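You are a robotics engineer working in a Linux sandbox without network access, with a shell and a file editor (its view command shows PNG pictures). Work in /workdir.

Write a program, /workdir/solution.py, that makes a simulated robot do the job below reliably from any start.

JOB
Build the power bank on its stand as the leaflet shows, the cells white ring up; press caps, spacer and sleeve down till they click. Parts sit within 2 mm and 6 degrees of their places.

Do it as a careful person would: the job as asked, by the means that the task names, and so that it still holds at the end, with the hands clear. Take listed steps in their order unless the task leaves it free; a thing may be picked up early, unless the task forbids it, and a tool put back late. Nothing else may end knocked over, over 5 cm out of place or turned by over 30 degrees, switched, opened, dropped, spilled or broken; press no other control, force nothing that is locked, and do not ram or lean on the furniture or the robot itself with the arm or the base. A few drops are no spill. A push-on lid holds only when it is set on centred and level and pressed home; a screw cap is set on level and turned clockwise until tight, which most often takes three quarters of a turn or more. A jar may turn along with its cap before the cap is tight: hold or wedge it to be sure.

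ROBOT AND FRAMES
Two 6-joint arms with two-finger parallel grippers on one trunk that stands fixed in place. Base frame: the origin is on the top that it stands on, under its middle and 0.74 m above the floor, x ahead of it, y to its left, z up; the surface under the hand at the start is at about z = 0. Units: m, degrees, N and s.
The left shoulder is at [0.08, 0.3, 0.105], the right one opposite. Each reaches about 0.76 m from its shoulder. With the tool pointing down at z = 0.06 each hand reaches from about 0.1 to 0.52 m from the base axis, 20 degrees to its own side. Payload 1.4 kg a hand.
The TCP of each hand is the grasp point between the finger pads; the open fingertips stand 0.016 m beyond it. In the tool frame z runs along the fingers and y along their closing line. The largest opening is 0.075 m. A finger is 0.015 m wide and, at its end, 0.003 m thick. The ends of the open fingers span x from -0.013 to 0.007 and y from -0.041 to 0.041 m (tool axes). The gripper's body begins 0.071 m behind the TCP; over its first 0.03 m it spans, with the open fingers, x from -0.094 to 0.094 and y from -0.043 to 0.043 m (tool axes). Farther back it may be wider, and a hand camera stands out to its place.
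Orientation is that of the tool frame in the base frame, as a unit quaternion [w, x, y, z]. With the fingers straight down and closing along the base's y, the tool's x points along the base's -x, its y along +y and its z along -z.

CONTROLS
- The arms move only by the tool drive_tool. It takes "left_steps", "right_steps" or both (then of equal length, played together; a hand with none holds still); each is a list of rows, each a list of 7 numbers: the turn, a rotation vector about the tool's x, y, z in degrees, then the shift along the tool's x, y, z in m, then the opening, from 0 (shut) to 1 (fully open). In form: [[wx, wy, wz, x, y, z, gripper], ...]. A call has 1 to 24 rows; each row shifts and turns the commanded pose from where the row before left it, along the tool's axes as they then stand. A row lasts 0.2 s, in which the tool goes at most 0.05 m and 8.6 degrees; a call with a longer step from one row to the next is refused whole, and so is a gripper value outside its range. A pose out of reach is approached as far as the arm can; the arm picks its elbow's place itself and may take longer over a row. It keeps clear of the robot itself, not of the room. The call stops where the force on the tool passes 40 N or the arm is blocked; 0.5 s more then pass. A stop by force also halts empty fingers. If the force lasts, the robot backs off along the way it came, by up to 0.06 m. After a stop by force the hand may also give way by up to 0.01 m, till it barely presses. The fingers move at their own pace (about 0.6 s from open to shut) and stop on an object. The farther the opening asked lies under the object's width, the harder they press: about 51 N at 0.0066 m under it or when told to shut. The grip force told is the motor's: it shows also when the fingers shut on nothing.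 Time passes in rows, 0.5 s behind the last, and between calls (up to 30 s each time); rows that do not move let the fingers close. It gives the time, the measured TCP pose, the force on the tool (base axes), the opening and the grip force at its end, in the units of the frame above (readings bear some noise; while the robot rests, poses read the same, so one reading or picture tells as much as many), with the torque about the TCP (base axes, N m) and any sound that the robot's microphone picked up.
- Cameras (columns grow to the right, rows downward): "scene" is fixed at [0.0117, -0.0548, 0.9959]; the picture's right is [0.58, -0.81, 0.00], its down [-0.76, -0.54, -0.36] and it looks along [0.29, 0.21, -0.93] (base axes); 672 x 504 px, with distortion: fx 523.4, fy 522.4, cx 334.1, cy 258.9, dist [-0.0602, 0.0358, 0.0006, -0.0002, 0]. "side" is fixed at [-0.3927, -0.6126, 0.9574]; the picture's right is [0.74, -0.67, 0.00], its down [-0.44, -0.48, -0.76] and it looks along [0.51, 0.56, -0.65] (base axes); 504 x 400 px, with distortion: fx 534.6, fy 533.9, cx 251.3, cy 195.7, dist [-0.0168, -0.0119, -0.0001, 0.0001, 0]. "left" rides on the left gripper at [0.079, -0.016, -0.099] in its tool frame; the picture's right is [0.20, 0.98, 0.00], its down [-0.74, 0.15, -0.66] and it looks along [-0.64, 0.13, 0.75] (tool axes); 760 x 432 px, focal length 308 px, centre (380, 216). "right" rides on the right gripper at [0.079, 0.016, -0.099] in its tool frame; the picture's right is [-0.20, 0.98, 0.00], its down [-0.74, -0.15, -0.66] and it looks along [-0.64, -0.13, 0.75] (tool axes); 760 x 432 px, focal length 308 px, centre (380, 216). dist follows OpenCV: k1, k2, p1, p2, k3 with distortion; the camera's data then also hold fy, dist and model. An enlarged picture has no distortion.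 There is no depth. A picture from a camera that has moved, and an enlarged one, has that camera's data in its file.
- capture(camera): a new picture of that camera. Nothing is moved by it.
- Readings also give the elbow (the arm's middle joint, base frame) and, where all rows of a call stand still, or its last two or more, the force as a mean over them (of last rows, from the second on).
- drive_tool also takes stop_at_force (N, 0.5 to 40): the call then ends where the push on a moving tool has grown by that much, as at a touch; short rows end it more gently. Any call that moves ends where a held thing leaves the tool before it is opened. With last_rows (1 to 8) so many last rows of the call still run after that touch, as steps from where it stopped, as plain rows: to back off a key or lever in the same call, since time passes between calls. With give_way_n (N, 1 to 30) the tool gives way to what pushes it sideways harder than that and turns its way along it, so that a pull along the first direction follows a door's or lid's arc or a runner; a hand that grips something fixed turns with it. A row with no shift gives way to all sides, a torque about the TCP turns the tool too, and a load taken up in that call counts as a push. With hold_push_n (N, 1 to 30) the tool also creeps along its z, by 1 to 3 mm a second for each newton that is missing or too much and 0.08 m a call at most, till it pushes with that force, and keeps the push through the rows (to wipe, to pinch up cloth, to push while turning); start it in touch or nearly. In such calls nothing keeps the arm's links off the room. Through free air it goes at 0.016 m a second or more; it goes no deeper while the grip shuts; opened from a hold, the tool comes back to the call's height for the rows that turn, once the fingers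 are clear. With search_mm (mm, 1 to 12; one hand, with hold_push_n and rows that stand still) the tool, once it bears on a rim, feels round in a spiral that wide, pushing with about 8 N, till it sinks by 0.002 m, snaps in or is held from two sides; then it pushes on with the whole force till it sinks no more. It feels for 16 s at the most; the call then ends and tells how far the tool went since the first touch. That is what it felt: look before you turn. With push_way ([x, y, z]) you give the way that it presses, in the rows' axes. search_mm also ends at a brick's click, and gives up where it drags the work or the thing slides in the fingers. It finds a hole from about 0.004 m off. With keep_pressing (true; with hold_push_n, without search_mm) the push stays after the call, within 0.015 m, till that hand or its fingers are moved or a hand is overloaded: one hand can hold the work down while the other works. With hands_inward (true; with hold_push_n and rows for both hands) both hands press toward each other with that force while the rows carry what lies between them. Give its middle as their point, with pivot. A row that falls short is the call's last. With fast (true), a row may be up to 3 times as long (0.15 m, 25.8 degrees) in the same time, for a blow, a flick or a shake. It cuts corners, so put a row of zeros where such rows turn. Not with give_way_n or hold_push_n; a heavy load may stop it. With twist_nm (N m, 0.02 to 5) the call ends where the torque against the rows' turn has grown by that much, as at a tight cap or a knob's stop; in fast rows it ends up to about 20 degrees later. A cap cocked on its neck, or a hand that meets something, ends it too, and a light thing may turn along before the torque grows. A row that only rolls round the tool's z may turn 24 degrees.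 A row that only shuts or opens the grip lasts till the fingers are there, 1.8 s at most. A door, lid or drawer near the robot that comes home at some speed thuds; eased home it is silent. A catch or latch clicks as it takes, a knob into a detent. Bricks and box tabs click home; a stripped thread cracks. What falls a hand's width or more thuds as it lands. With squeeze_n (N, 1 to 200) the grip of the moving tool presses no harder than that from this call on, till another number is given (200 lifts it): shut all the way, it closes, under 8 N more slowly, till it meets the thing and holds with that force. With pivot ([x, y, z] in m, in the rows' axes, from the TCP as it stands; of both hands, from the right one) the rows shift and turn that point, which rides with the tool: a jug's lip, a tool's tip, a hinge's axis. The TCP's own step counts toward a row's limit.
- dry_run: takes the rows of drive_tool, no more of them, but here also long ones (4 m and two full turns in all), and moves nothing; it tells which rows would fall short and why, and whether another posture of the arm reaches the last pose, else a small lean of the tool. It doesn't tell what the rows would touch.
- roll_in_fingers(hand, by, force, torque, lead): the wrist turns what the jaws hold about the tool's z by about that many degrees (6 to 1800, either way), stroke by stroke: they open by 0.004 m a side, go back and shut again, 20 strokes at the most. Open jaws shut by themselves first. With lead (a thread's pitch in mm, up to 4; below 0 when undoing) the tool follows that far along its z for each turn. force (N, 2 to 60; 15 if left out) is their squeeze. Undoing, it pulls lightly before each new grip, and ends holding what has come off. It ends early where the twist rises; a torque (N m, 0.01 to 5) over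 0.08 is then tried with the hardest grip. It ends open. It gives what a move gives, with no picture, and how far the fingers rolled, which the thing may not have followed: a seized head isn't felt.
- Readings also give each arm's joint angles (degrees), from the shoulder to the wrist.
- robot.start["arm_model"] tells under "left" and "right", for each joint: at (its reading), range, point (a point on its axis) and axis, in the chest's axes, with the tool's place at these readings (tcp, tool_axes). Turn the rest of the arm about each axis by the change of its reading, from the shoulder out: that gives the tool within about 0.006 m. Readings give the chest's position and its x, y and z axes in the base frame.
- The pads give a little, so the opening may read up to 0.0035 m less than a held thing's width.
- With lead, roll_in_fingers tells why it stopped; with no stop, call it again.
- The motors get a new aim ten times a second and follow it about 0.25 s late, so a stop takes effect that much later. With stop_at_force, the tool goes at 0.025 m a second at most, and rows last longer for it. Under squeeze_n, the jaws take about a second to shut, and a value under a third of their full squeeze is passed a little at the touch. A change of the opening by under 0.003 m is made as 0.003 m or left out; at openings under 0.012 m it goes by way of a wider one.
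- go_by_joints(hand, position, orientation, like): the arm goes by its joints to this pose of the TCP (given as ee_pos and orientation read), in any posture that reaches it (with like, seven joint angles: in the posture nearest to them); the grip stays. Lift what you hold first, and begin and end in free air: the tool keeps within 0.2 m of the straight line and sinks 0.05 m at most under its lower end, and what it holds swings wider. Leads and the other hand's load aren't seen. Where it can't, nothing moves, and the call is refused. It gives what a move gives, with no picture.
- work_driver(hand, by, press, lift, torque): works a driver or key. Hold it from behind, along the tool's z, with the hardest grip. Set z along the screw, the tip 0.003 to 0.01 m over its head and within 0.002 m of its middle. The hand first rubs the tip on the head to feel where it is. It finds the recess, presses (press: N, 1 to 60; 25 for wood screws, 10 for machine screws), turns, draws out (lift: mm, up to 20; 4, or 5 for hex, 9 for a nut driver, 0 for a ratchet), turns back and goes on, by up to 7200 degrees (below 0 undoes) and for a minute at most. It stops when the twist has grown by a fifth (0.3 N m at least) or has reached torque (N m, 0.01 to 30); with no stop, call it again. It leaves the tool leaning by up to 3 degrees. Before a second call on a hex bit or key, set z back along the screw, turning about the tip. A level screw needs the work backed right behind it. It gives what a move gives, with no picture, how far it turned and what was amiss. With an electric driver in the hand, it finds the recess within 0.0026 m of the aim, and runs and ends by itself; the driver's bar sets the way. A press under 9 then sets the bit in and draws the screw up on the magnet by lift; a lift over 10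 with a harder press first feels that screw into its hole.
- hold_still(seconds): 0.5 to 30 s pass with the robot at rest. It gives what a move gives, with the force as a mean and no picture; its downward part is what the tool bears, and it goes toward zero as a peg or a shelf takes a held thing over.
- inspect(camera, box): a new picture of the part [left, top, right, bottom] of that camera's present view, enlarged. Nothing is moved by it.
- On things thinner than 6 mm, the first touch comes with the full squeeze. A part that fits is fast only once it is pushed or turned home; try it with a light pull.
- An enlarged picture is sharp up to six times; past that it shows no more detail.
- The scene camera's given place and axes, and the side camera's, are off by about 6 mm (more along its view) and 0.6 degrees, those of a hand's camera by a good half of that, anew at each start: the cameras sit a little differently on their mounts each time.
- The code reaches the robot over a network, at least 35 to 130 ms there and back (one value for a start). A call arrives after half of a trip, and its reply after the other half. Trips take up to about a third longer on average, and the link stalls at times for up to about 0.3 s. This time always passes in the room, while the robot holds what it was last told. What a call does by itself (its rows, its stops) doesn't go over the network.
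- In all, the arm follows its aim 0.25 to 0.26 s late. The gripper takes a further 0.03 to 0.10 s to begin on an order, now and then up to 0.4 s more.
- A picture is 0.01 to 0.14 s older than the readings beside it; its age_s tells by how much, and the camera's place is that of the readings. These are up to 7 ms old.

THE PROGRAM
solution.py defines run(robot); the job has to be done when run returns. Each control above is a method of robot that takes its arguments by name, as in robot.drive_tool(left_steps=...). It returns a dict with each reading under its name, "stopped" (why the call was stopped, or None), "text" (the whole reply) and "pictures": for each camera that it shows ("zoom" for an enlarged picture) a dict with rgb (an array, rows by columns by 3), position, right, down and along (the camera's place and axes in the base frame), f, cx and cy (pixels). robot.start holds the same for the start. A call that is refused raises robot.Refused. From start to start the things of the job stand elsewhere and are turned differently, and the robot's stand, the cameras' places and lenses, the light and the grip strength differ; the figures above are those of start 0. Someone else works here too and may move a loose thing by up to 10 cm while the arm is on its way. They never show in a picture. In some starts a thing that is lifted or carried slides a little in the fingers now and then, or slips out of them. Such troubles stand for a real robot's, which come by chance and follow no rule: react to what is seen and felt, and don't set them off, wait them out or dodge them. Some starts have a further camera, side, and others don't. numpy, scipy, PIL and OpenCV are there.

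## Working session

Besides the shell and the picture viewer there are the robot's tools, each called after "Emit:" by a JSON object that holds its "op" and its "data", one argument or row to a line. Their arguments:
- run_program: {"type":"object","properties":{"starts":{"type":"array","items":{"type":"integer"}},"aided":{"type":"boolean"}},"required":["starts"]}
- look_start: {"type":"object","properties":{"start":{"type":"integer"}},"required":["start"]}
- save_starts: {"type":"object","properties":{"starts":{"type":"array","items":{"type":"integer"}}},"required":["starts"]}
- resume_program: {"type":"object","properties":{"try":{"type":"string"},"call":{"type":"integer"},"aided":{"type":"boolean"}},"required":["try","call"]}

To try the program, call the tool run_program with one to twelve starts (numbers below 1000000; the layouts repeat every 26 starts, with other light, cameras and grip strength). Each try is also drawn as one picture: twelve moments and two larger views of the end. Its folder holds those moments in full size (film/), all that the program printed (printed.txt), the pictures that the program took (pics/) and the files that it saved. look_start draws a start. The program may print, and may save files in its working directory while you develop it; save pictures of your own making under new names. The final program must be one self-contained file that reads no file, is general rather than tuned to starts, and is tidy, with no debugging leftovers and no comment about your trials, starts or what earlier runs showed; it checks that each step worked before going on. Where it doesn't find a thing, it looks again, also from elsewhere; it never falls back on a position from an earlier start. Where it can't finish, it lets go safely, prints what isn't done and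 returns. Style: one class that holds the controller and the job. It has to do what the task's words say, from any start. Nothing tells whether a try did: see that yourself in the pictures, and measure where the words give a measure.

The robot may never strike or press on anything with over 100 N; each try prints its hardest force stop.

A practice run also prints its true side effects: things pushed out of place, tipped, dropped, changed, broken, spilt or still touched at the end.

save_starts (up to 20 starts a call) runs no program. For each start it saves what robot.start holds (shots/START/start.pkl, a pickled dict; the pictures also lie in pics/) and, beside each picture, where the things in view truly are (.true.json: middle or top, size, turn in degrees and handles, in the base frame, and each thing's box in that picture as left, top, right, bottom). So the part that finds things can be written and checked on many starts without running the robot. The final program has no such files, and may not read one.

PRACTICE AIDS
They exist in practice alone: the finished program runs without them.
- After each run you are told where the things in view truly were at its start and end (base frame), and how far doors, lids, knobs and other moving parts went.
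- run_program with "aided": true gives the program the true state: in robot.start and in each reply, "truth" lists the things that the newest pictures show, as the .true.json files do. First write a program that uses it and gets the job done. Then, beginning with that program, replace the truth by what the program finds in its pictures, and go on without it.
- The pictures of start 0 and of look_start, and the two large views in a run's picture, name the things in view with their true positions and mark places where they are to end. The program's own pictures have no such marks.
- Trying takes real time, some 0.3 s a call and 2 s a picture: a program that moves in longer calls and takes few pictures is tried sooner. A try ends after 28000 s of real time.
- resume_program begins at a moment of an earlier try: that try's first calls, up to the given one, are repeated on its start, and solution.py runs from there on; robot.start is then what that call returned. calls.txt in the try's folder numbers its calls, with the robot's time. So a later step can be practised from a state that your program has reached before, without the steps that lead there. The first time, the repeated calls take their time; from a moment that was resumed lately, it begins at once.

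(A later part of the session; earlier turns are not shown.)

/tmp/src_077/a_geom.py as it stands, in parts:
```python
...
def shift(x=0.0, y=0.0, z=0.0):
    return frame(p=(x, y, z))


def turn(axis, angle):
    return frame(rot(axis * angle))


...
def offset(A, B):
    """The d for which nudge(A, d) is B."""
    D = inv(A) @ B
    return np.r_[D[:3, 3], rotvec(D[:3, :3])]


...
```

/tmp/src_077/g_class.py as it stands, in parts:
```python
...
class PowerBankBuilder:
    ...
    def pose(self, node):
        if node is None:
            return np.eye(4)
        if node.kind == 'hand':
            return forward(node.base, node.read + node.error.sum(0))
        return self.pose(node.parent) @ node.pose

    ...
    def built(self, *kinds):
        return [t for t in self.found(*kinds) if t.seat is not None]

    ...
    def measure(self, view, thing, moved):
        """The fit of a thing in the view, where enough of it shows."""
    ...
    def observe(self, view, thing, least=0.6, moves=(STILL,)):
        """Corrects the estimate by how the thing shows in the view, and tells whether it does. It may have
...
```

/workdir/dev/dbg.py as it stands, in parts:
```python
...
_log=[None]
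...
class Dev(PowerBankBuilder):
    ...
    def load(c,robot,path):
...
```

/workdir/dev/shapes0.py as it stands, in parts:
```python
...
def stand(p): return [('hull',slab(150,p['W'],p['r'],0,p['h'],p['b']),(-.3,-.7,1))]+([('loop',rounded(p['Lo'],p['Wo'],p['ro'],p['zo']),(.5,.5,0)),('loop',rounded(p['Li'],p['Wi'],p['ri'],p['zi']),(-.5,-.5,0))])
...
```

```bash
cd /workdir && export OMP_NUM_THREADS=1 && ls runs/0[5-8]*/state_search*.pkl | wc -l && cat > dev/moved.py <<'E'
"""moved.py : displaces the stand's estimate in saved states and sees whether the overview finds it again"""
from dbg import *
import dbg
dbg._log[0]=open('/tmp/moved.log','w')
rng=np.random.default_rng(0)
files=sorted(glob.glob('/workdir/runs/0[67]*/state_search*.pkl'))
files=[f for f in files if int(f.split('search')[1][:-4])>100][::int(sys.argv[1])]
res={}
for f in files:
    try: b=Dev.load(None,f)
    except Exception as e: continue
    if b.stand.pose is None: continue
    v=b.views[-1]; b.views=None
    if v.camera is not b.scene: continue
    fit=b.measure(v,b.stand,STILL); X0=b.stand.pose.copy(); cov=b.cov.copy(); poses=[(n,None if n.pose is None else n.pose.copy(),getattr(n,'error',None)) for n in b.nodes]
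    out=[]
    for d in (0,.03,.06,.1):
        for n,p,e in poses:
            n.pose=None if p is None else p.copy()
            if e is not None: n.error=e.copy()
        b.cov=cov.copy(); a=rng.uniform(0,7)
        b.stand.pose=shift(d*np.cos(a),d*np.sin(a))@X0@turn(EZ,rng.normal()*d*100*DEG)
        t=time.time()
        ok=b.find_stand(v) if hasattr(b,'find_stand') else b.observe(v,b.stand,0.7,(STILL,SHOVE,50*SHOVE))
        e=offset(X0,b.stand.pose); good=np.linalg.norm(e[:2])<.005 and abs(e[5])<2*DEG
        out.append(('+' if good else 'WRONG') if ok else '-' if d else '(-)'); res.setdefault(d,[]).append(out[-1])
    print(f.split('/')[-2],f.split('search')[1][:-4],'built',len(b.built())-1,'m%.2f s%.2f'%(fit.match,fit.share) if fit else None,*out,'%.1fs'%(time.time()-t),flush=True)
for d,r in res.items(): print(d,{k:r.count(k) for k in set(r)})
E
cd dev && timeout 550 python3 moved.py 6
```

```text
1293
060_start130 1016 built 13 m0.80 s0.72 + - - - 0.2s
060_start130 532 built 12 m0.81 s0.72 + - - - 0.2s
060_start130 811 built 13 m0.82 s0.72 + - - - 0.2s
060_start131 543 built 12 m0.98 s0.70 + + - - 0.2s
060_start132 535 built 12 m0.83 s0.62 + - - - 0.2s
060_start132 833 built 13 m0.82 s0.62 + - - - 0.2s
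060_start133 643 built 13 m0.89 s0.64 + - - - 0.2s
060_start133 847 built 13 m0.88 s0.64 + - - - 0.2s
060_start148 694 built 12 m0.92 s0.71 + - - - 0.2s
060_start149 161 built 1 m0.03 s0.98 (-) - - - 0.1s
060_start149 301 built 1 m0.02 s0.87 (-) - - - 0.1s
060_start149 430 built 1 m0.02 s0.67 (-) - - - 0.1s
060_start150 533 built 12 m0.91 s0.61 + - - - 0.2s
060_start150 771 built 12 m0.95 s0.61 + - - - 0.2s
060_start151 1111 built 13 m0.84 s0.61 + - - - 0.1s
060_start151 811 built 12 m0.81 s0.62 + - - - 0.1s
060_start152 1031 built 13 m0.55 s0.72 (-) - - - 0.2s
060_start152 1136 built 13 m0.75 s0.72 + + - - 0.2s
060_start152 1249 built 13 m0.42 s0.72 (-) - - - 0.2s
060_start152 671 built 12 m0.93 s0.72 + - - - 0.2s
060_start152 858 built 13 m0.43 s0.72 (-) - - - 0.2s
060_start152 989 built 13 m0.73 s0.72 + - - - 0.2s
060_start153 634 built 13 m0.98 s0.60 + + - - 0.2s
060_start154 1064 built 13 m0.97 s0.71 + - - - 0.2s
060_start154 1267 built 13 m0.95 s0.71 + - - - 0.2s
060_start154 697 built 12 m0.94 s0.71 + - - - 0.2s
060_start154 837 built 13 m0.93 s0.71 + - - - 0.2s
060_start154 948 built 13 m0.96 s0.71 + - - - 0.2s
060_start155 534 built 12 m0.98 s0.64 + - - - 0.2s
061_start111 110 built 1 m0.89 s0.86 + - - - 0.1s
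061_start111 276 built 1 m0.86 s0.88 + - - - 0.1s
061_start113 243 built 1 m0.75 s0.98 + - - - 0.1s
061_start113 409 built 1 m0.74 s0.99 + - - - 0.1s
061_start113 580 built 1 m0.81 s0.95 + + - - 0.1s
061_start114 1143 built 1 m0.89 s0.87 + - - - 0.1s
061_start114 1319 built 1 m0.87 s0.88 + - - - 0.1s
061_start114 195 built 1 m0.86 s0.88 + - - - 0.1s
061_start114 371 built 1 m0.87 s0.88 + + - - 0.1s
061_start114 552 built 1 m0.90 s0.87 + - - - 0.1s
061_start114 726 built 1 m0.87 s0.87 + - - - 0.1s
061_start114 900 built 1 m0.88 s0.87 + - - - 0.1s
061_start115 170 built 1 m0.85 s1.00 + - - - 0.1s
061_start115 353 built 1 m0.87 s1.00 + + - - 0.1s
061_start115 530 built 1 m0.86 s1.00 + + - - 0.1s
061_start117 168 built 1 m0.95 s1.00 + + + + 0.1s
061_start117 329 built 1 m0.96 s0.97 + + + + 0.1s
061_start117 501 built 1 m0.97 s0.97 + + + + 0.1s
061_start117 671 built 1 m1.00 s0.92 + + + + 0.1s
061_start118 1028 built 1 m0.87 s0.88 + - - - 0.1s
061_start118 1180 built 1 m0.85 s0.88 + - - - 0.1s
061_start118 1328 built 1 m0.89 s0.87 + + - - 0.1s
061_start118 221 built 1 m0.87 s0.88 + + - - 0.1s
061_start118 402 built 1 m0.89 s0.87 + - - - 0.1s
061_start118 580 built 1 m0.83 s0.87 + - - - 0.1s
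061_start118 756 built 1 m0.85 s0.88 + - - - 0.1s
061_start118 938 built 1 m0.88 s0.87 + - - - 0.1s
061_start151 134 built 1 m0.83 s0.88 + - - - 0.1s
061_start73 275 built 1 m0.87 s0.88 + + - - 0.1s
061_start74 160 built 1 m0.30 s0.89 (-) - - - 0.1s
061_start74 344 built 1 m0.32 s0.88 (-) - - - 0.1s
061_start74 530 built 1 m0.33 s0.87 (-) - - - 0.1s
061_start74 719 built 1 m0.33 s0.94 (-) - - - 0.1s
061_start74 896 built 1 m0.31 s0.93 (-) - - - 0.1s
064_start201 182 built 0 m0.86 s1.00 + - - - 0.1s
064_start71 137 built 0 m0.55 s1.00 (-) - - - 0.1s
065_start120 229 built 5 m0.94 s0.77 + - - - 0.1s
065_start123 138 built 0 m0.61 s1.00 (-) - - - 0.1s
065_start128 725 built 13 m0.73 s0.71 + - - - 0.2s
065_start201 124 built 0 m0.88 s1.00 + WRONG - - 0.1s
065_start208 518 built 13 m0.86 s0.71 + - - - 0.2s
067_start191 473 built 12 m0.75 s0.70 + - - - 0.2s
067_start223 108 built 0 m0.69 s1.00 (-) - - - 0.1s
068_start167 498 built 13 m0.96 s0.62 + - - - 0.2s
075_start128 619 built 13 m0.74 s0.71 + - - - 0.2s
075_start161 436 built 12 m0.82 s0.61 + - - - 0.1s
075_start171 403 built 7 m0.95 s0.77 + + - - 0.1s
075_start225 128 built 2 m0.85 s0.89 + - - - 0.1s
075_start235 514 built 12 m0.92 s0.62 + - - - 0.2s
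0 {'+': 64, '(-)': 14}
0.03 {'-': 62, 'WRONG': 1, '+': 15}
0.06 {'-': 74, '+': 4}
0.1 {'-': 74, '+': 4}
```

```bash
cd /workdir && ls -la . dev src | head -100 && diff -r src dev/src_077 | head -80
```

```text
.:
total 56
drwxr-xr-x   9 agent agent  4096 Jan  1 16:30 .
drwxr-xr-x  22 root  root   4096 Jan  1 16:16 ..
drwxr-xr-x   4 agent agent  4096 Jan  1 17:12 dev
drwxr-xr-x   2 agent agent  4096 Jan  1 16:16 pics
drwxr-xr-x 330 agent agent 12288 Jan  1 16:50 runs
drwxr-xr-x  42 agent agent  4096 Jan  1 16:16 shots
-rw-r--r--   1 agent agent   638 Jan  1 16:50 solution.py
drwxr-xr-x   2 agent agent  4096 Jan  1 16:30 src
drwxr-xr-x   3 agent agent  4096 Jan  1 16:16 start0
drwxr-xr-x   2 agent agent  4096 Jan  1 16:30 v

dev:
total 1776
drwxr-xr-x 4 agent agent   4096 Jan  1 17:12 .
drwxr-xr-x 9 agent agent   4096 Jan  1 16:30 ..
drwxr-xr-x 2 agent agent   4096 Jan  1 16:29 __pycache__
-rw-r--r-- 1 agent agent   1430 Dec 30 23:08 ana.py
-rw-r--r-- 1 agent agent   1290 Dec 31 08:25 brk.py
-rw-r--r-- 1 agent agent    700 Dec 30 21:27 cam.py
-rw-r--r-- 1 agent agent 146700 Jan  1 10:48 cand_068.py
-rw-r--r-- 1 agent agent 146700 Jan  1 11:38 cand_069.py
-rw-r--r-- 1 agent agent 147352 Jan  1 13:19 cand_075.py
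-rw-r--r-- 1 agent agent    946 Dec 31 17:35 cv.py
-rw-r--r-- 1 agent agent  10590 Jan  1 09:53 dbg.py
-rw-r--r-- 1 agent agent    972 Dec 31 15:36 drops.py
-rw-r--r-- 1 agent agent    470 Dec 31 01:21 ed.py
-rw-r--r-- 1 agent agent   1121 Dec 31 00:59 edges.py
-rw-r--r-- 1 agent agent   1111 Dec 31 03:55 ex5.py
-rw-r--r-- 1 agent agent    816 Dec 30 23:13 exp_foot.py
-rw-r--r-- 1 agent agent    864 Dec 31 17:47 ext.py
-rw-r--r-- 1 agent agent 106561 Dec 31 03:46 fallback_041.py
-rw-r--r-- 1 agent agent 128795 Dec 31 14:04 fallback_050.py
-rw-r--r-- 1 agent agent 140147 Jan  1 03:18 fallback_059.py
-rw-r--r-- 1 agent agent 143375 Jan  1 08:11 fallback_062.py
-rw-r--r-- 1 agent agent 144196 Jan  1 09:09 fallback_065.py
-rw-r--r-- 1 agent agent 144431 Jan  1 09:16 fallback_066.py
-rw-r--r-- 1 agent agent 147352 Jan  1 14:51 fallback_076.py
-rw-r--r-- 1 agent agent    535 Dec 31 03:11 ff.py
-rw-r--r-- 1 agent agent    549 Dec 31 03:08 ff2.py
-rw-r--r-- 1 agent agent  95772 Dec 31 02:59 final_v0.py
-rw-r--r-- 1 agent agent   5064 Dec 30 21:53 fit0.py
-rw-r--r-- 1 agent agent   1194 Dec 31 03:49 fitdry.py
-rw-r--r-- 1 agent agent    356 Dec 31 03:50 fitdry2.py
-rw-r--r-- 1 agent agent   1339 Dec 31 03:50 fitdry3.py
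-rw-r--r-- 1 agent agent   1667 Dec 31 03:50 fitdry4.py
-rw-r--r-- 1 agent agent   1865 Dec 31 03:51 fitdry5.py
-rw-r--r-- 1 agent agent   1697 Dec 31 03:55 fitdry6.py
-rw-r--r-- 1 agent agent   1394 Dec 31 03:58 fitdry7.py
-rw-r--r-- 1 agent agent   1869 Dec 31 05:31 fitdry8.py
-rw-r--r-- 1 agent agent    915 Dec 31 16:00 idt.py
-rw-r--r-- 1 agent agent   1698 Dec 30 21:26 kin.py
-rwxr-xr-x 1 agent agent    302 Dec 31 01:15 lg.sh
-rw-r--r-- 1 agent agent   1825 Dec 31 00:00 lib.py
-rw-r--r-- 1 agent agent    478 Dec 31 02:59 make.py
-rw-r--r-- 1 agent agent    746 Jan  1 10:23 mall.py
-rw-r--r-- 1 agent agent   1188 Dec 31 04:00 mflip.py
-rw-r--r-- 1 agent agent    818 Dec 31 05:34 mk.py
-rw-r--r-- 1 agent agent   1971 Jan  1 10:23 mock.py
-rw-r--r-- 1 agent agent    533 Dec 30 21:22 mont.py
-rw-r--r-- 1 agent agent   1592 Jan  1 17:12 moved.py
-rw-r--r-- 1 agent agent   1680 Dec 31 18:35 mstray.py
-rw-r--r-- 1 agent agent    541 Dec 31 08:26 mv.py
-rw-r--r-- 1 agent agent    827 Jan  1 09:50 pics.py
-rw-r--r-- 1 agent agent    727 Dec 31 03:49 plot.py
-rw-r--r-- 1 agent agent   1042 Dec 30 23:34 ref2.py
-rw-r--r-- 1 agent agent   2663 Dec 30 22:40 refine.py
-rw-r--r-- 1 agent agent    769 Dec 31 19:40 resurvey.py
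-rw-r--r-- 1 agent agent   2545 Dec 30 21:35 rig.py
-rw-r--r-- 1 agent agent   2286 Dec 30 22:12 rig2.py
-rw-r--r-- 1 agent agent   3082 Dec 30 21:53 shapes0.py
-rw-r--r-- 1 agent agent   1434 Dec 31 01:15 show.py
-rw-r--r-- 1 agent agent   1529 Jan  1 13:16 slant.py
-rw-r--r-- 1 agent agent    669 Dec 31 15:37 slides.py
-rw-r--r-- 1 agent agent    102 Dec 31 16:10 sol_camp.py
-rw-r--r-- 1 agent agent    389 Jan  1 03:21 sol_caps.py
-rw-r--r-- 1 agent agent   1518 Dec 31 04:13 sol_drop.py
-rw-r--r-- 1 agent agent   2361 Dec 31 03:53 sol_dry.py
-rw-r--r-- 1 agent agent    510 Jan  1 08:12 sol_find.py
-rw-r--r-- 1 agent agent    171 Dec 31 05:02 sol_full.py
-rw-r--r-- 1 agent agent   1506 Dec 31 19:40 sol_ledge.py
-rw-r--r-- 1 agent agent   1064 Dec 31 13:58 sol_part.py
-rw-r--r-- 1 agent agent    150 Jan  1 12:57 sol_peek.py
-rw-r--r-- 1 agent agent    474 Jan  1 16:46 sol_peek2.py
-rw-r--r-- 1 agent agent    923 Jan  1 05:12 sol_plate.py
-rw-r--r-- 1 agent agent    638 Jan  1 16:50 sol_res.py
-rw-r--r-- 1 agent agent    369 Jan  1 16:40 sol_short.py
-rw-r--r-- 1 agent agent    859 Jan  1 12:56 spot.py
drwxr-xr-x 2 agent agent   4096 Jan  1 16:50 src_077
-rw-r--r-- 1 agent agent   3578 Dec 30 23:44 steps.py
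-rw-r--r-- 1 agent agent   1515 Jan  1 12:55 stiff.py
-rw-r--r-- 1 agent agent    940 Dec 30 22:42 survey.py
-rw-r--r-- 1 agent agent    663 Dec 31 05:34 sv.py
-rw-r--r-- 1 agent agent    262 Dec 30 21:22 tr.py
-rw-r--r-- 1 agent agent   1188 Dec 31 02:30 why.py
-rw-r--r-- 1 agent agent   1410 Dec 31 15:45 wt.py

src:
diff -r src/i_handle.py dev/src_077/i_handle.py
524,543d523
<     def press_in(self, cap, seat):
<         """Presses the foot cap that lies loose in the stand's pocket, from wherever a hand has the most room."""
<         self.restart(cap, self.stand, seat @ shift(z=MM), STILL)
<         grips, taps = (FLIPS[:, None] @ cap.part.grips[cap.part.fitting]).reshape(-1, 4, 4), cap.part.taps
<         X = self.pose(cap) @ [[shift(along, 0, height) @ touching(grip) for grip in grips] for along, height, _ in taps]
<         costs = self.strain(X, 0.04) + 30 * np.abs(taps[:, :1])
<         costs = self.crowding(shift(z=-0.008) @ X, 0.04, costs, [cap, self.stand], 2 * MM)
<         h, t, k = np.unravel_index(costs.argmin(), costs.shape)
<         hand = self.hands[h]
<         self.note('PRESS IN', hand.name, t, k, costs.min() / 1000)
<         self.attempt, hand.opening = (hand.name, X[t, k]), 0.045
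<         self.park(self.mate(hand))
<         self.travel(hand, self.posture(hand, shift(z=0.04) @ X[t, k]))
<         if not self.find_place(self.photograph(hand.camera), cap):
<             raise Trouble('the stand is not in sight')
<         self.tap(hand, cap, grips[k], *taps[t])
<         if not self.clicked:
<             self.miss(cap)
<             raise Trouble('the foot cap is not home')
< 
549,550d528
<             if part.kind == 'foot cap' and not self.clicked and self.on_seat(thing, seat):
<                 self.press_in(thing, seat)
```

```bash
cd /workdir && cp dev/fallback_076.py solution.py && wc -l src/*.py && sed -n 1,330p src/i_handle.py
```

```text
   129 src/a_geom.py
    82 src/b_arm.py
    64 src/c_shapes.py
   408 src/d_vision.py
   120 src/e_room.py
   213 src/f_job.py
   816 src/g_class.py
   274 src/h_plan.py
   686 src/i_handle.py
  2792 total
    # ------------------------------------------------------------ handling

    def look(self, hand, things, zoom=True):
        view = self.photograph(hand.camera, things if zoom else ())
        return [self.observe(view, thing) for thing in things]

    def feel(self, view, thing, least, *slips):
        """Observes a held thing that may have slid in the fingers, by so many times the usual slip."""
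        return self.observe(view, thing, least, [finger_spread(thing.pose, SLIP * k ** 2) for k in slips])

    def regard(self, hand, X):
        """Takes the held thing to one side of the pose X, higher up where there is little room on the way from
        there, and looks how it sits in the fingers."""
        thing = hand.held
        goal = self.posture(hand, X @ inv(thing.pose))

        def option(aside, up):
            q = self.posture(hand, shift(z=0.028 + up) @ X @ shift(y=aside) @ inv(thing.pose))
            room = self.clearance(hand, np.linspace(q, goal, 7)[:4]).min()
            return excess(0.012 - room, 0.004) + 30 * up, q

        sides = [min((option(aside, up) for up in (0, 0.03, 0.06)), key=lambda o: o[0]) for aside in (0.065, -0.065)]
        sides.sort(key=lambda o: o[0] + np.abs(o[1] - hand.read).sum() + excess(-self.route(hand, o[1])[1], 0.003))
        self.note('regard', *[o[0] / 1000 for o in sides], forward(hand.base, sides[0][1])[2, 3] - forward(hand.base, goal)[2, 3])
        for _, q in sides:
            self.travel(hand, q)
            if self.feel(self.photograph(hand.camera, [thing]), thing, 0.68, 0.4, 1.5):
                return
            if self.feel(self.photograph(hand.camera), thing, 0.75, 2.5):
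                return
        raise Trouble(f'the {thing.kind} sits badly in the fingers')

    def find_place(self, view, thing):
        """Observes the parts that show the thing's place, and tells whether any is seen. The stand slides easily."""
        return any([self.observe(view, guide, 0.6, (STILL, SHOVE) if guide is self.stand else (STILL,))
                    for guide in self.guides(thing)])

    def watch(self, hand):
        """Looks at the held thing close to its place, where the dark foot cap is lost in its own shadow. Tells
        whether the place is seen, for which the arm may have to be taken as farther off than it was thought."""
        thing = hand.held
        view = self.photograph(hand.camera, [thing] + self.guides(thing)[:1])
        if thing.kind != 'foot cap':
            self.feel(view, thing, 0.7, 0.05, 1)
        if self.find_place(view, thing):
            return True
        self.loosen(hand, WANDER)
        return self.find_place(view, thing)

    def lose(self, hand):
        thing, hand.held = hand.held, None
        self.miss(thing)

    def unsure(self, thing, across, up, tilt, spin):
        """Widens the estimate of a thing at rest: mm and degrees in the base's axes."""
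        X = self.pose(thing)
        spin = 0.01 if thing.kind == 'cell' and X[2, 2] > 0.7 else spin
        self.loosen(thing, level_spread(X, across, across, up, tilt, tilt, spin))

    def rise(self, hand, height):
        X = self.pose(hand)
        self.glide(hand, frame(p=height * (EZ if hand.held else upward(X))) @ X, 0.04)

    def hover(self, hand, thing, grip, height):
        """Takes the hand to a height over its grip, and makes sure that the thing is still there."""
        self.attempt = (hand.name, X := self.pose(thing) @ grip)
        self.park(self.mate(hand))
        heights = height + min(2 * self.doubt(hand, thing), 0.03), height
        q = np.array([self.posture(hand, frame(p=way * h) @ X) for h in heights for way in (upward(X), EZ)])
        self.travel(hand, q[np.minimum(self.clearance(hand, q), 0.004).argmax()])
        if self.doubt(hand, hand.camera) > 0.003:
            self.study_fingers(hand)
        self.unsure(thing, 3, 0.3, 0.2, 3)
        self.confirm(self.photograph(hand.camera), thing)

    def confirm(self, view, thing):
        """Misses a thing that doesn't show. Where it was missed before and found again, less of it has to."""
        least = 0.45 if any(self.distance(thing, place) < 0 for place in thing.tried) else 0.6
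        if not self.observe(view, thing, least, (STILL, level_spread(self.pose(thing), 8, 8, 5, 0.5, 0.5, 3))):
            self.miss(thing)
            thing.tried.append(thing.last)
            raise Trouble(f'the {thing.kind} is not where it was')

    def centre(self, hand, thing, above, within):
        """Brings the open fingers to a pose over the thing, evenly on both sides of it."""
        self.move(hand, [self.posture(hand, above())], 0.3)
        if not self.look(hand, [thing])[0] and thing is not self.mate(hand).held:
            self.confirm(self.photograph(hand.camera, [thing]), thing)
        for _ in range(3):
            if abs(offset(above(), self.pose(hand))[1]) < within:
                break
            self.approach(hand, self.posture(hand, above()))

    def close_on(self, hand, thing, width, leeway=0.0):
        """Shuts the fingers, and tells whether they have met the thing where it is that wide."""
        self.grip(hand, 0, squeeze_n=thing.part.squeeze)
        self.note('width', thing, self.width(hand))
        hand.bite = self.width(hand)
        return -4 * MM < hand.bite - width < 2 * MM + leeway

    def pick(self, leg):
        hand, thing, entry = leg.hand, leg.thing, leg.grip @ leg.skew
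        self.relabel(thing, leg.turn)

        def over(height):
            X = self.pose(thing) @ entry
            return frame(p=height * upward(X)) @ X

        askew = np.abs(rotvec(leg.skew[:3, :3]))
        width = leg.width + askew @ [0.01, 0, 0.02]
        depth = depth_of(self.pose(thing), thing.shape, entry) + askew[0] * width / 2
        q = np.array([self.posture(hand, over(height)) for height in (0, 0.015, 0.03)])
        near = [thing] + self.built() * (thing.parent is self.stand)
        hand.opening = max(width + np.array([0.03, 0.024, 0.019, 0.014]),
                           key=lambda w: min(self.clearance(hand, q, near, w).min(), 0.005) + (0.05 - askew[0]) * w)
        self.hover(hand, thing, entry, min(depth, 0.04) + 0.03)
        self.centre(hand, thing, lambda: over(depth + 0.012), 0.2 * (hand.opening - width))
        grounded = max(self.floor(thing) + 1.5 * MM - tip_height(over(0), hand.opening), 0)
        self.lower(hand, over(grounded), (0.7 if thing.part.thin else 2.5) * MM, max(depth / 2, 4 * MM))
        if grounded > 0.5 * MM:
            self.glide(hand, shift(z=-0.003) @ over(0), 0.012, scatter=None)
        if not self.close_on(hand, thing, leg.width, width - leg.width):
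            self.grip(hand, max(self.width(hand), width) + 0.012)
            self.rise(hand, depth + 0.02)
            if thing.strayed:
                self.miss(thing)
            raise Trouble(f'the {thing.kind} was not gripped well')
        halfway = offset(leg.grip, entry) / 2
        X = inv(nudge(leg.grip, halfway + offset(entry, self.relative(thing, hand)[0]) * [1, 0, 1, 0, 1, 0]))
        seated = thing.parent is self.stand
        thing.home = None if seated or thing.strayed or askew.any() else self.pose(thing)
        yielded = np.diag(np.r_[0.005 * askew[[0, 0, 0]], askew / 2] ** 2)
        self.take(hand, thing, X, spread(1, 0.3, 1, 1, 1.5, 0.5) + yielded)
        self.rise(hand, 0.025 + seated * thing.part.lead)

    def rake(self, thing, hand, start, pull):
        """Lowers the closed fingers at a thing and draws it along. As it may tumble, it is looked for anew."""
        hand.opening = 0.0
        self.hover(hand, thing, start, 0.035)
        self.centre(hand, thing, lambda: shift(z=0.02) @ self.pose(thing) @ start, 0.002)
        X = self.pose(thing) @ start
        self.lower(hand, X, 1.5 * MM)
        if thing.kind == 'plate' or self.flush(thing):
            X = shift(z=-2 * MM - self.give(hand)) @ X
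            self.glide(hand, X, 0.012, scatter=None)
            self.note('bearing', self.push(hand) / 1000)
        self.glide(hand, pull @ X, 0.02, X, scatter=None)
        self.note('raked', offset(pull @ X, self.pose(hand)), self.push(hand) / 1000)
        self.rise(hand, 0.035)
        thing.pose, self.caution = pull @ thing.pose, CAUTION
        self.miss(thing)
        self.look_around(LOOKOUTS[0])

    def take(self, hand, thing, X, cov):
        self.restart(thing, hand, X, finger_spread(X, cov))
        hand.held, thing.tried = thing, []

    def hand_over(self, giver):
        """Turns the held thing over by passing it to the other hand, and gives that hand."""
        thing, taker = giver.held, self.mate(giver)
        X, grip, width = self.meeting(giver)
        self.attempt = (giver.name, X)
        self.travel(giver, self.posture(giver, X))
        self.feel(self.photograph(giver.camera, [thing]), thing, 0.68, 0.4, 1.5)
        taker.opening = width + 0.024

        def before(distance):
            return self.pose(thing) @ grip @ shift(z=-distance)

        self.travel(taker, self.posture(taker, before(0.07)))
        for hand in self.hands:
            self.loosen(hand, WANDER)
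        self.look(taker, [thing], zoom=False)
        self.centre(taker, thing, lambda: before(0.025), 0.002)
        self.glide(taker, before(0), 0.015)
        self.look(taker, [thing])
        for _ in range(4):
            miss = offset(before(0), self.pose(taker))
            self.note('met', miss)
            if np.all(np.abs(miss[:3]) < np.array([3, 3, 1.2]) * MM) or np.linalg.norm(miss[:3]) > 0.012:
                break
            self.approach(taker, self.posture(taker, before(0)))
        X = inv(nudge(grip, offset(before(0), self.pose(taker)) * [1, 0, 1, 0, 1, 0]))
        if not self.close_on(taker, thing, width):
            self.grip(taker, width + 0.024)
            self.glide(taker, before(0.07))
            self.park(taker)
            raise Trouble(f'the {thing.kind} was not taken over')
        giver.held, thing.home = None, None
        self.take(taker, thing, X, spread(1.5, 0.5, 1.5, 2, 2, 2))
        self.grip(giver, self.width(giver) + 0.016)
        self.glide(giver, self.pose(giver) @ shift(z=-0.07), 0.04)
        self.park(giver)
        return taker

    def set_aside(self, hand):
        """Stands the held thing on the table, from where it can be fetched with a better grip."""
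        self.feel(self.photograph(hand.camera), hand.held, 0.68, 0.4, 1.5)
        spot, cost = self.resting_spot(hand)
        if cost > PASSING and hand.held.kind != 'sleeve':
            hand = self.hand_over(hand)
            spot, _ = self.resting_spot(hand)
        self.put_down(hand, spot)

    def release(self, hand, parent, gap):
        """Opens the fingers and draws them up till they are clear of the thing."""
        thing, hand.held = hand.held, None
        depth = depth_of(self.pose(thing), thing.shape, inv(thing.pose))
        self.attach(thing, parent)
        self.grip(hand, self.width(hand) + gap)
        self.rise(hand, depth + 0.02)
        return thing

    def put_down(self, hand, spot):
        thing = hand.held
        self.attempt = (hand.name, spot @ inv(thing.pose))
        self.park(self.mate(hand))
        self.travel(hand, self.posture(hand, shift(z=0.025) @ spot @ inv(thing.pose)))
        self.feel(self.photograph(hand.camera, [thing]), thing, 0.68, 0.4, 1.5)
        self.glide(hand, shift(z=0.008) @ spot @ inv(thing.pose))
        self.glide(hand, shift(z=-0.005) @ spot @ inv(thing.pose), 0.012, scatter=None)
        X = self.pose(thing)
        self.release(hand, None, 0.015)
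        self.settle(hand, thing, shift(*(X - spot)[:2, 3]) @ spot)

    def settle(self, hand, thing, X, doubt=5):
        """Looks where a thing that was let go at the pose X has come to rest, within some mm and degrees of it."""
        self.restart(thing, None, X, STILL)
        self.unsure(thing, doubt, 0.4, 0.3, doubt - 2)
        if not self.look(hand, [thing], zoom=False)[0]:
            self.miss(thing)
            raise Trouble(f'the {thing.kind} is not where it was set down')

    def relabel(self, thing, T):
        """Gives the thing other axes in which it has the same shape."""
        self.redefine(thing, thing.parent, thing.pose @ T, adjoint(inv(T)) @ np.eye(len(self.cov))[thing.slot])

    # ------------------------------------------------------------ the lying sleeve

    def tip(self, hand, X, dip, pinch, shares):
        """Turns the sleeve, which lies at the pose X, about its far edge by each share of the dip in turn."""
        self.follow(hand, [self.posture(hand, X @ hooking(DIPS[dip], s) @ PINCHES[pinch]) for s in shares], None)

    def hook(self, hand, sleeve, end, dip, pinch):
        """Tips up that end of the lying sleeve with one finger, and pinches its wall."""
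        hand.opening = BITE * np.tan(DIPS[dip]) + 0.012
        self.hover(hand, sleeve, end @ BEFORE[dip, pinch], 0.03)
        self.centre(hand, sleeve, lambda: self.pose(sleeve) @ end @ BEFORE[dip, pinch], 0.002)
        X = self.pose(sleeve) @ end
        self.glide(hand, X @ HOOKED[dip, pinch], 0.015)
        self.note('hooked', offset(X @ HOOKED[dip, pinch], self.pose(hand)))
        self.tip(hand, X, dip, pinch, eased(16))
        self.grip(hand, 0, squeeze_n=sleeve.part.squeeze)
        self.note('width', sleeve, self.width(hand))
        self.restart(sleeve, hand, inv(end @ RIM @ PINCHES[pinch]), spread(2, 0.5, 3, 2, 3, 1))
        hand.held, hand.bite, sleeve.home = sleeve, 0.0, None
        self.rise(hand, 0.02)
        if not self.feel(self.photograph(hand.camera), sleeve, 0.6, 0, 1):
            self.grip(hand, hand.opening + 0.03)
            self.lose(hand)
            raise Trouble('the sleeve was not caught')

    def lay_down(self, hand, spot, end, dip, pinch):
        """Sets the far edge of the pinched sleeve on the table and lowers it about that edge."""
        sleeve, X = hand.held, spot @ end
        self.travel(hand, self.posture(hand, shift(z=0.02) @ X @ TIPPED[dip, pinch]))
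        self.glide(hand, shift(z=-0.002) @ X @ TIPPED[dip, pinch], 0.02, scatter=None)
        hand.held = None
        self.restart(sleeve, None, spot, STILL)
        self.grip(hand, BITE * np.tan(DIPS[dip]) + 0.012)
        self.tip(hand, X, dip, pinch, 1 - eased(16))
        self.glide(hand, X @ BEFORE[dip, pinch])
        self.rise(hand, 0.03)
        self.settle(hand, sleeve, spot)

    def stand_up(self, sleeve, reluctance):
        """Sets the lying sleeve upright. Where its top end is hard to get at, it is first laid the other way round."""
        for hand in self.hands:
            self.park(hand)
        self.read_label(self.photograph(self.scene, [sleeve]), sleeve)
        costs = np.array([self.hook_costs(sleeve, self.pose(sleeve) @ end) for end in ENDS])
        costs[1] += 12 + reluctance
        other_end, h, dip, pinch = np.unravel_index(costs.argmin(), costs.shape)
        self.note('HOOK', other_end, h, dip, pinch, costs.min() / 1000, costs[1 - other_end].min() / 1000)
        hand = self.hands[h]
        self.hook(hand, sleeve, ENDS[other_end], dip, pinch)
        if other_end:
            spot, dip = self.turning_spot(hand, pinch)
            self.lay_down(hand, spot, ENDS[1], dip, pinch)
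        else:
            self.set_aside(hand)

    # ------------------------------------------------------------ fitting

    def guides(self, thing):
        """The built parts that show the thing's place: of the cells, the two that are nearest to it."""
        cells = sorted(self.built('cell'), key=lambda t: np.linalg.norm(self.relative(t, thing)[0][:2, 3]))
        groups = [cells[:2] if kind == 'cell' else self.built(kind) for kind in thing.part.guides]
        return [t for group in groups for t in group if t is not thing]

    def place_of(self, thing, seat, height=0.0):
        """The thing's pose at a height over its seat, going by where the part that takes it really sits."""
        base = self.built(thing.part.guides[0])[0]
        origin, stand = self.pose(base) @ inv(base.seat), self.pose(self.stand)
        axes = stand @ turn(EZ, yaw_of(inv(stand) @ origin)) @ seat
        entry = frame(axes[:3, :3], apply(origin, seat[:3, 3] + EZ * thing.part.lead))
        return entry @ shift(z=height - thing.part.lead)

    def misfit(self, thing, seat):
        """How far the thing is off its seat: sideways at its worse end, in height, and in tilt."""
        miss = offset(self.place_of(thing, seat), self.pose(thing))
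        self.note('misfit', thing, miss)
        return sideways(miss, thing.shape), miss[2], np.linalg.norm(miss[3:5])

    def crossing(self, hand, entry, q):
        """The posture, and the held thing's miss, when the shoulder alone lowers it from q to its entry."""
        q = q.copy()
        for _ in range(3):
            X = forward(hand.base, np.array([q, q + [0, 1e-4, 0, 0, 0, 0]]) + hand.error.sum(0))
            z = (inv(entry) @ X @ hand.held.pose)[:, 2, 3]
            q[1] -= z[0] * 1e-4 / (z[1] - z[0])
        return q, offset(entry, forward(hand.base, q + hand.error.sum(0)) @ hand.held.pose)

    def align(self, hand, seat):
        """Sets all joints but the shoulder for the entry, so that the last descent needs that joint alone.
        Each round turns just the joints whose own scatter is less than the miss that they mend."""
        thing = hand.held
        weights = np.array([1, 1, 0, 0.03, 0.03, lever(thing.shape)]) / MM
        goal = self.posture(hand, self.place_of(thing, seat, thing.part.lead) @ inv(thing.pose))
        goal[1] -= 0.008 / self.reach(hand)
```

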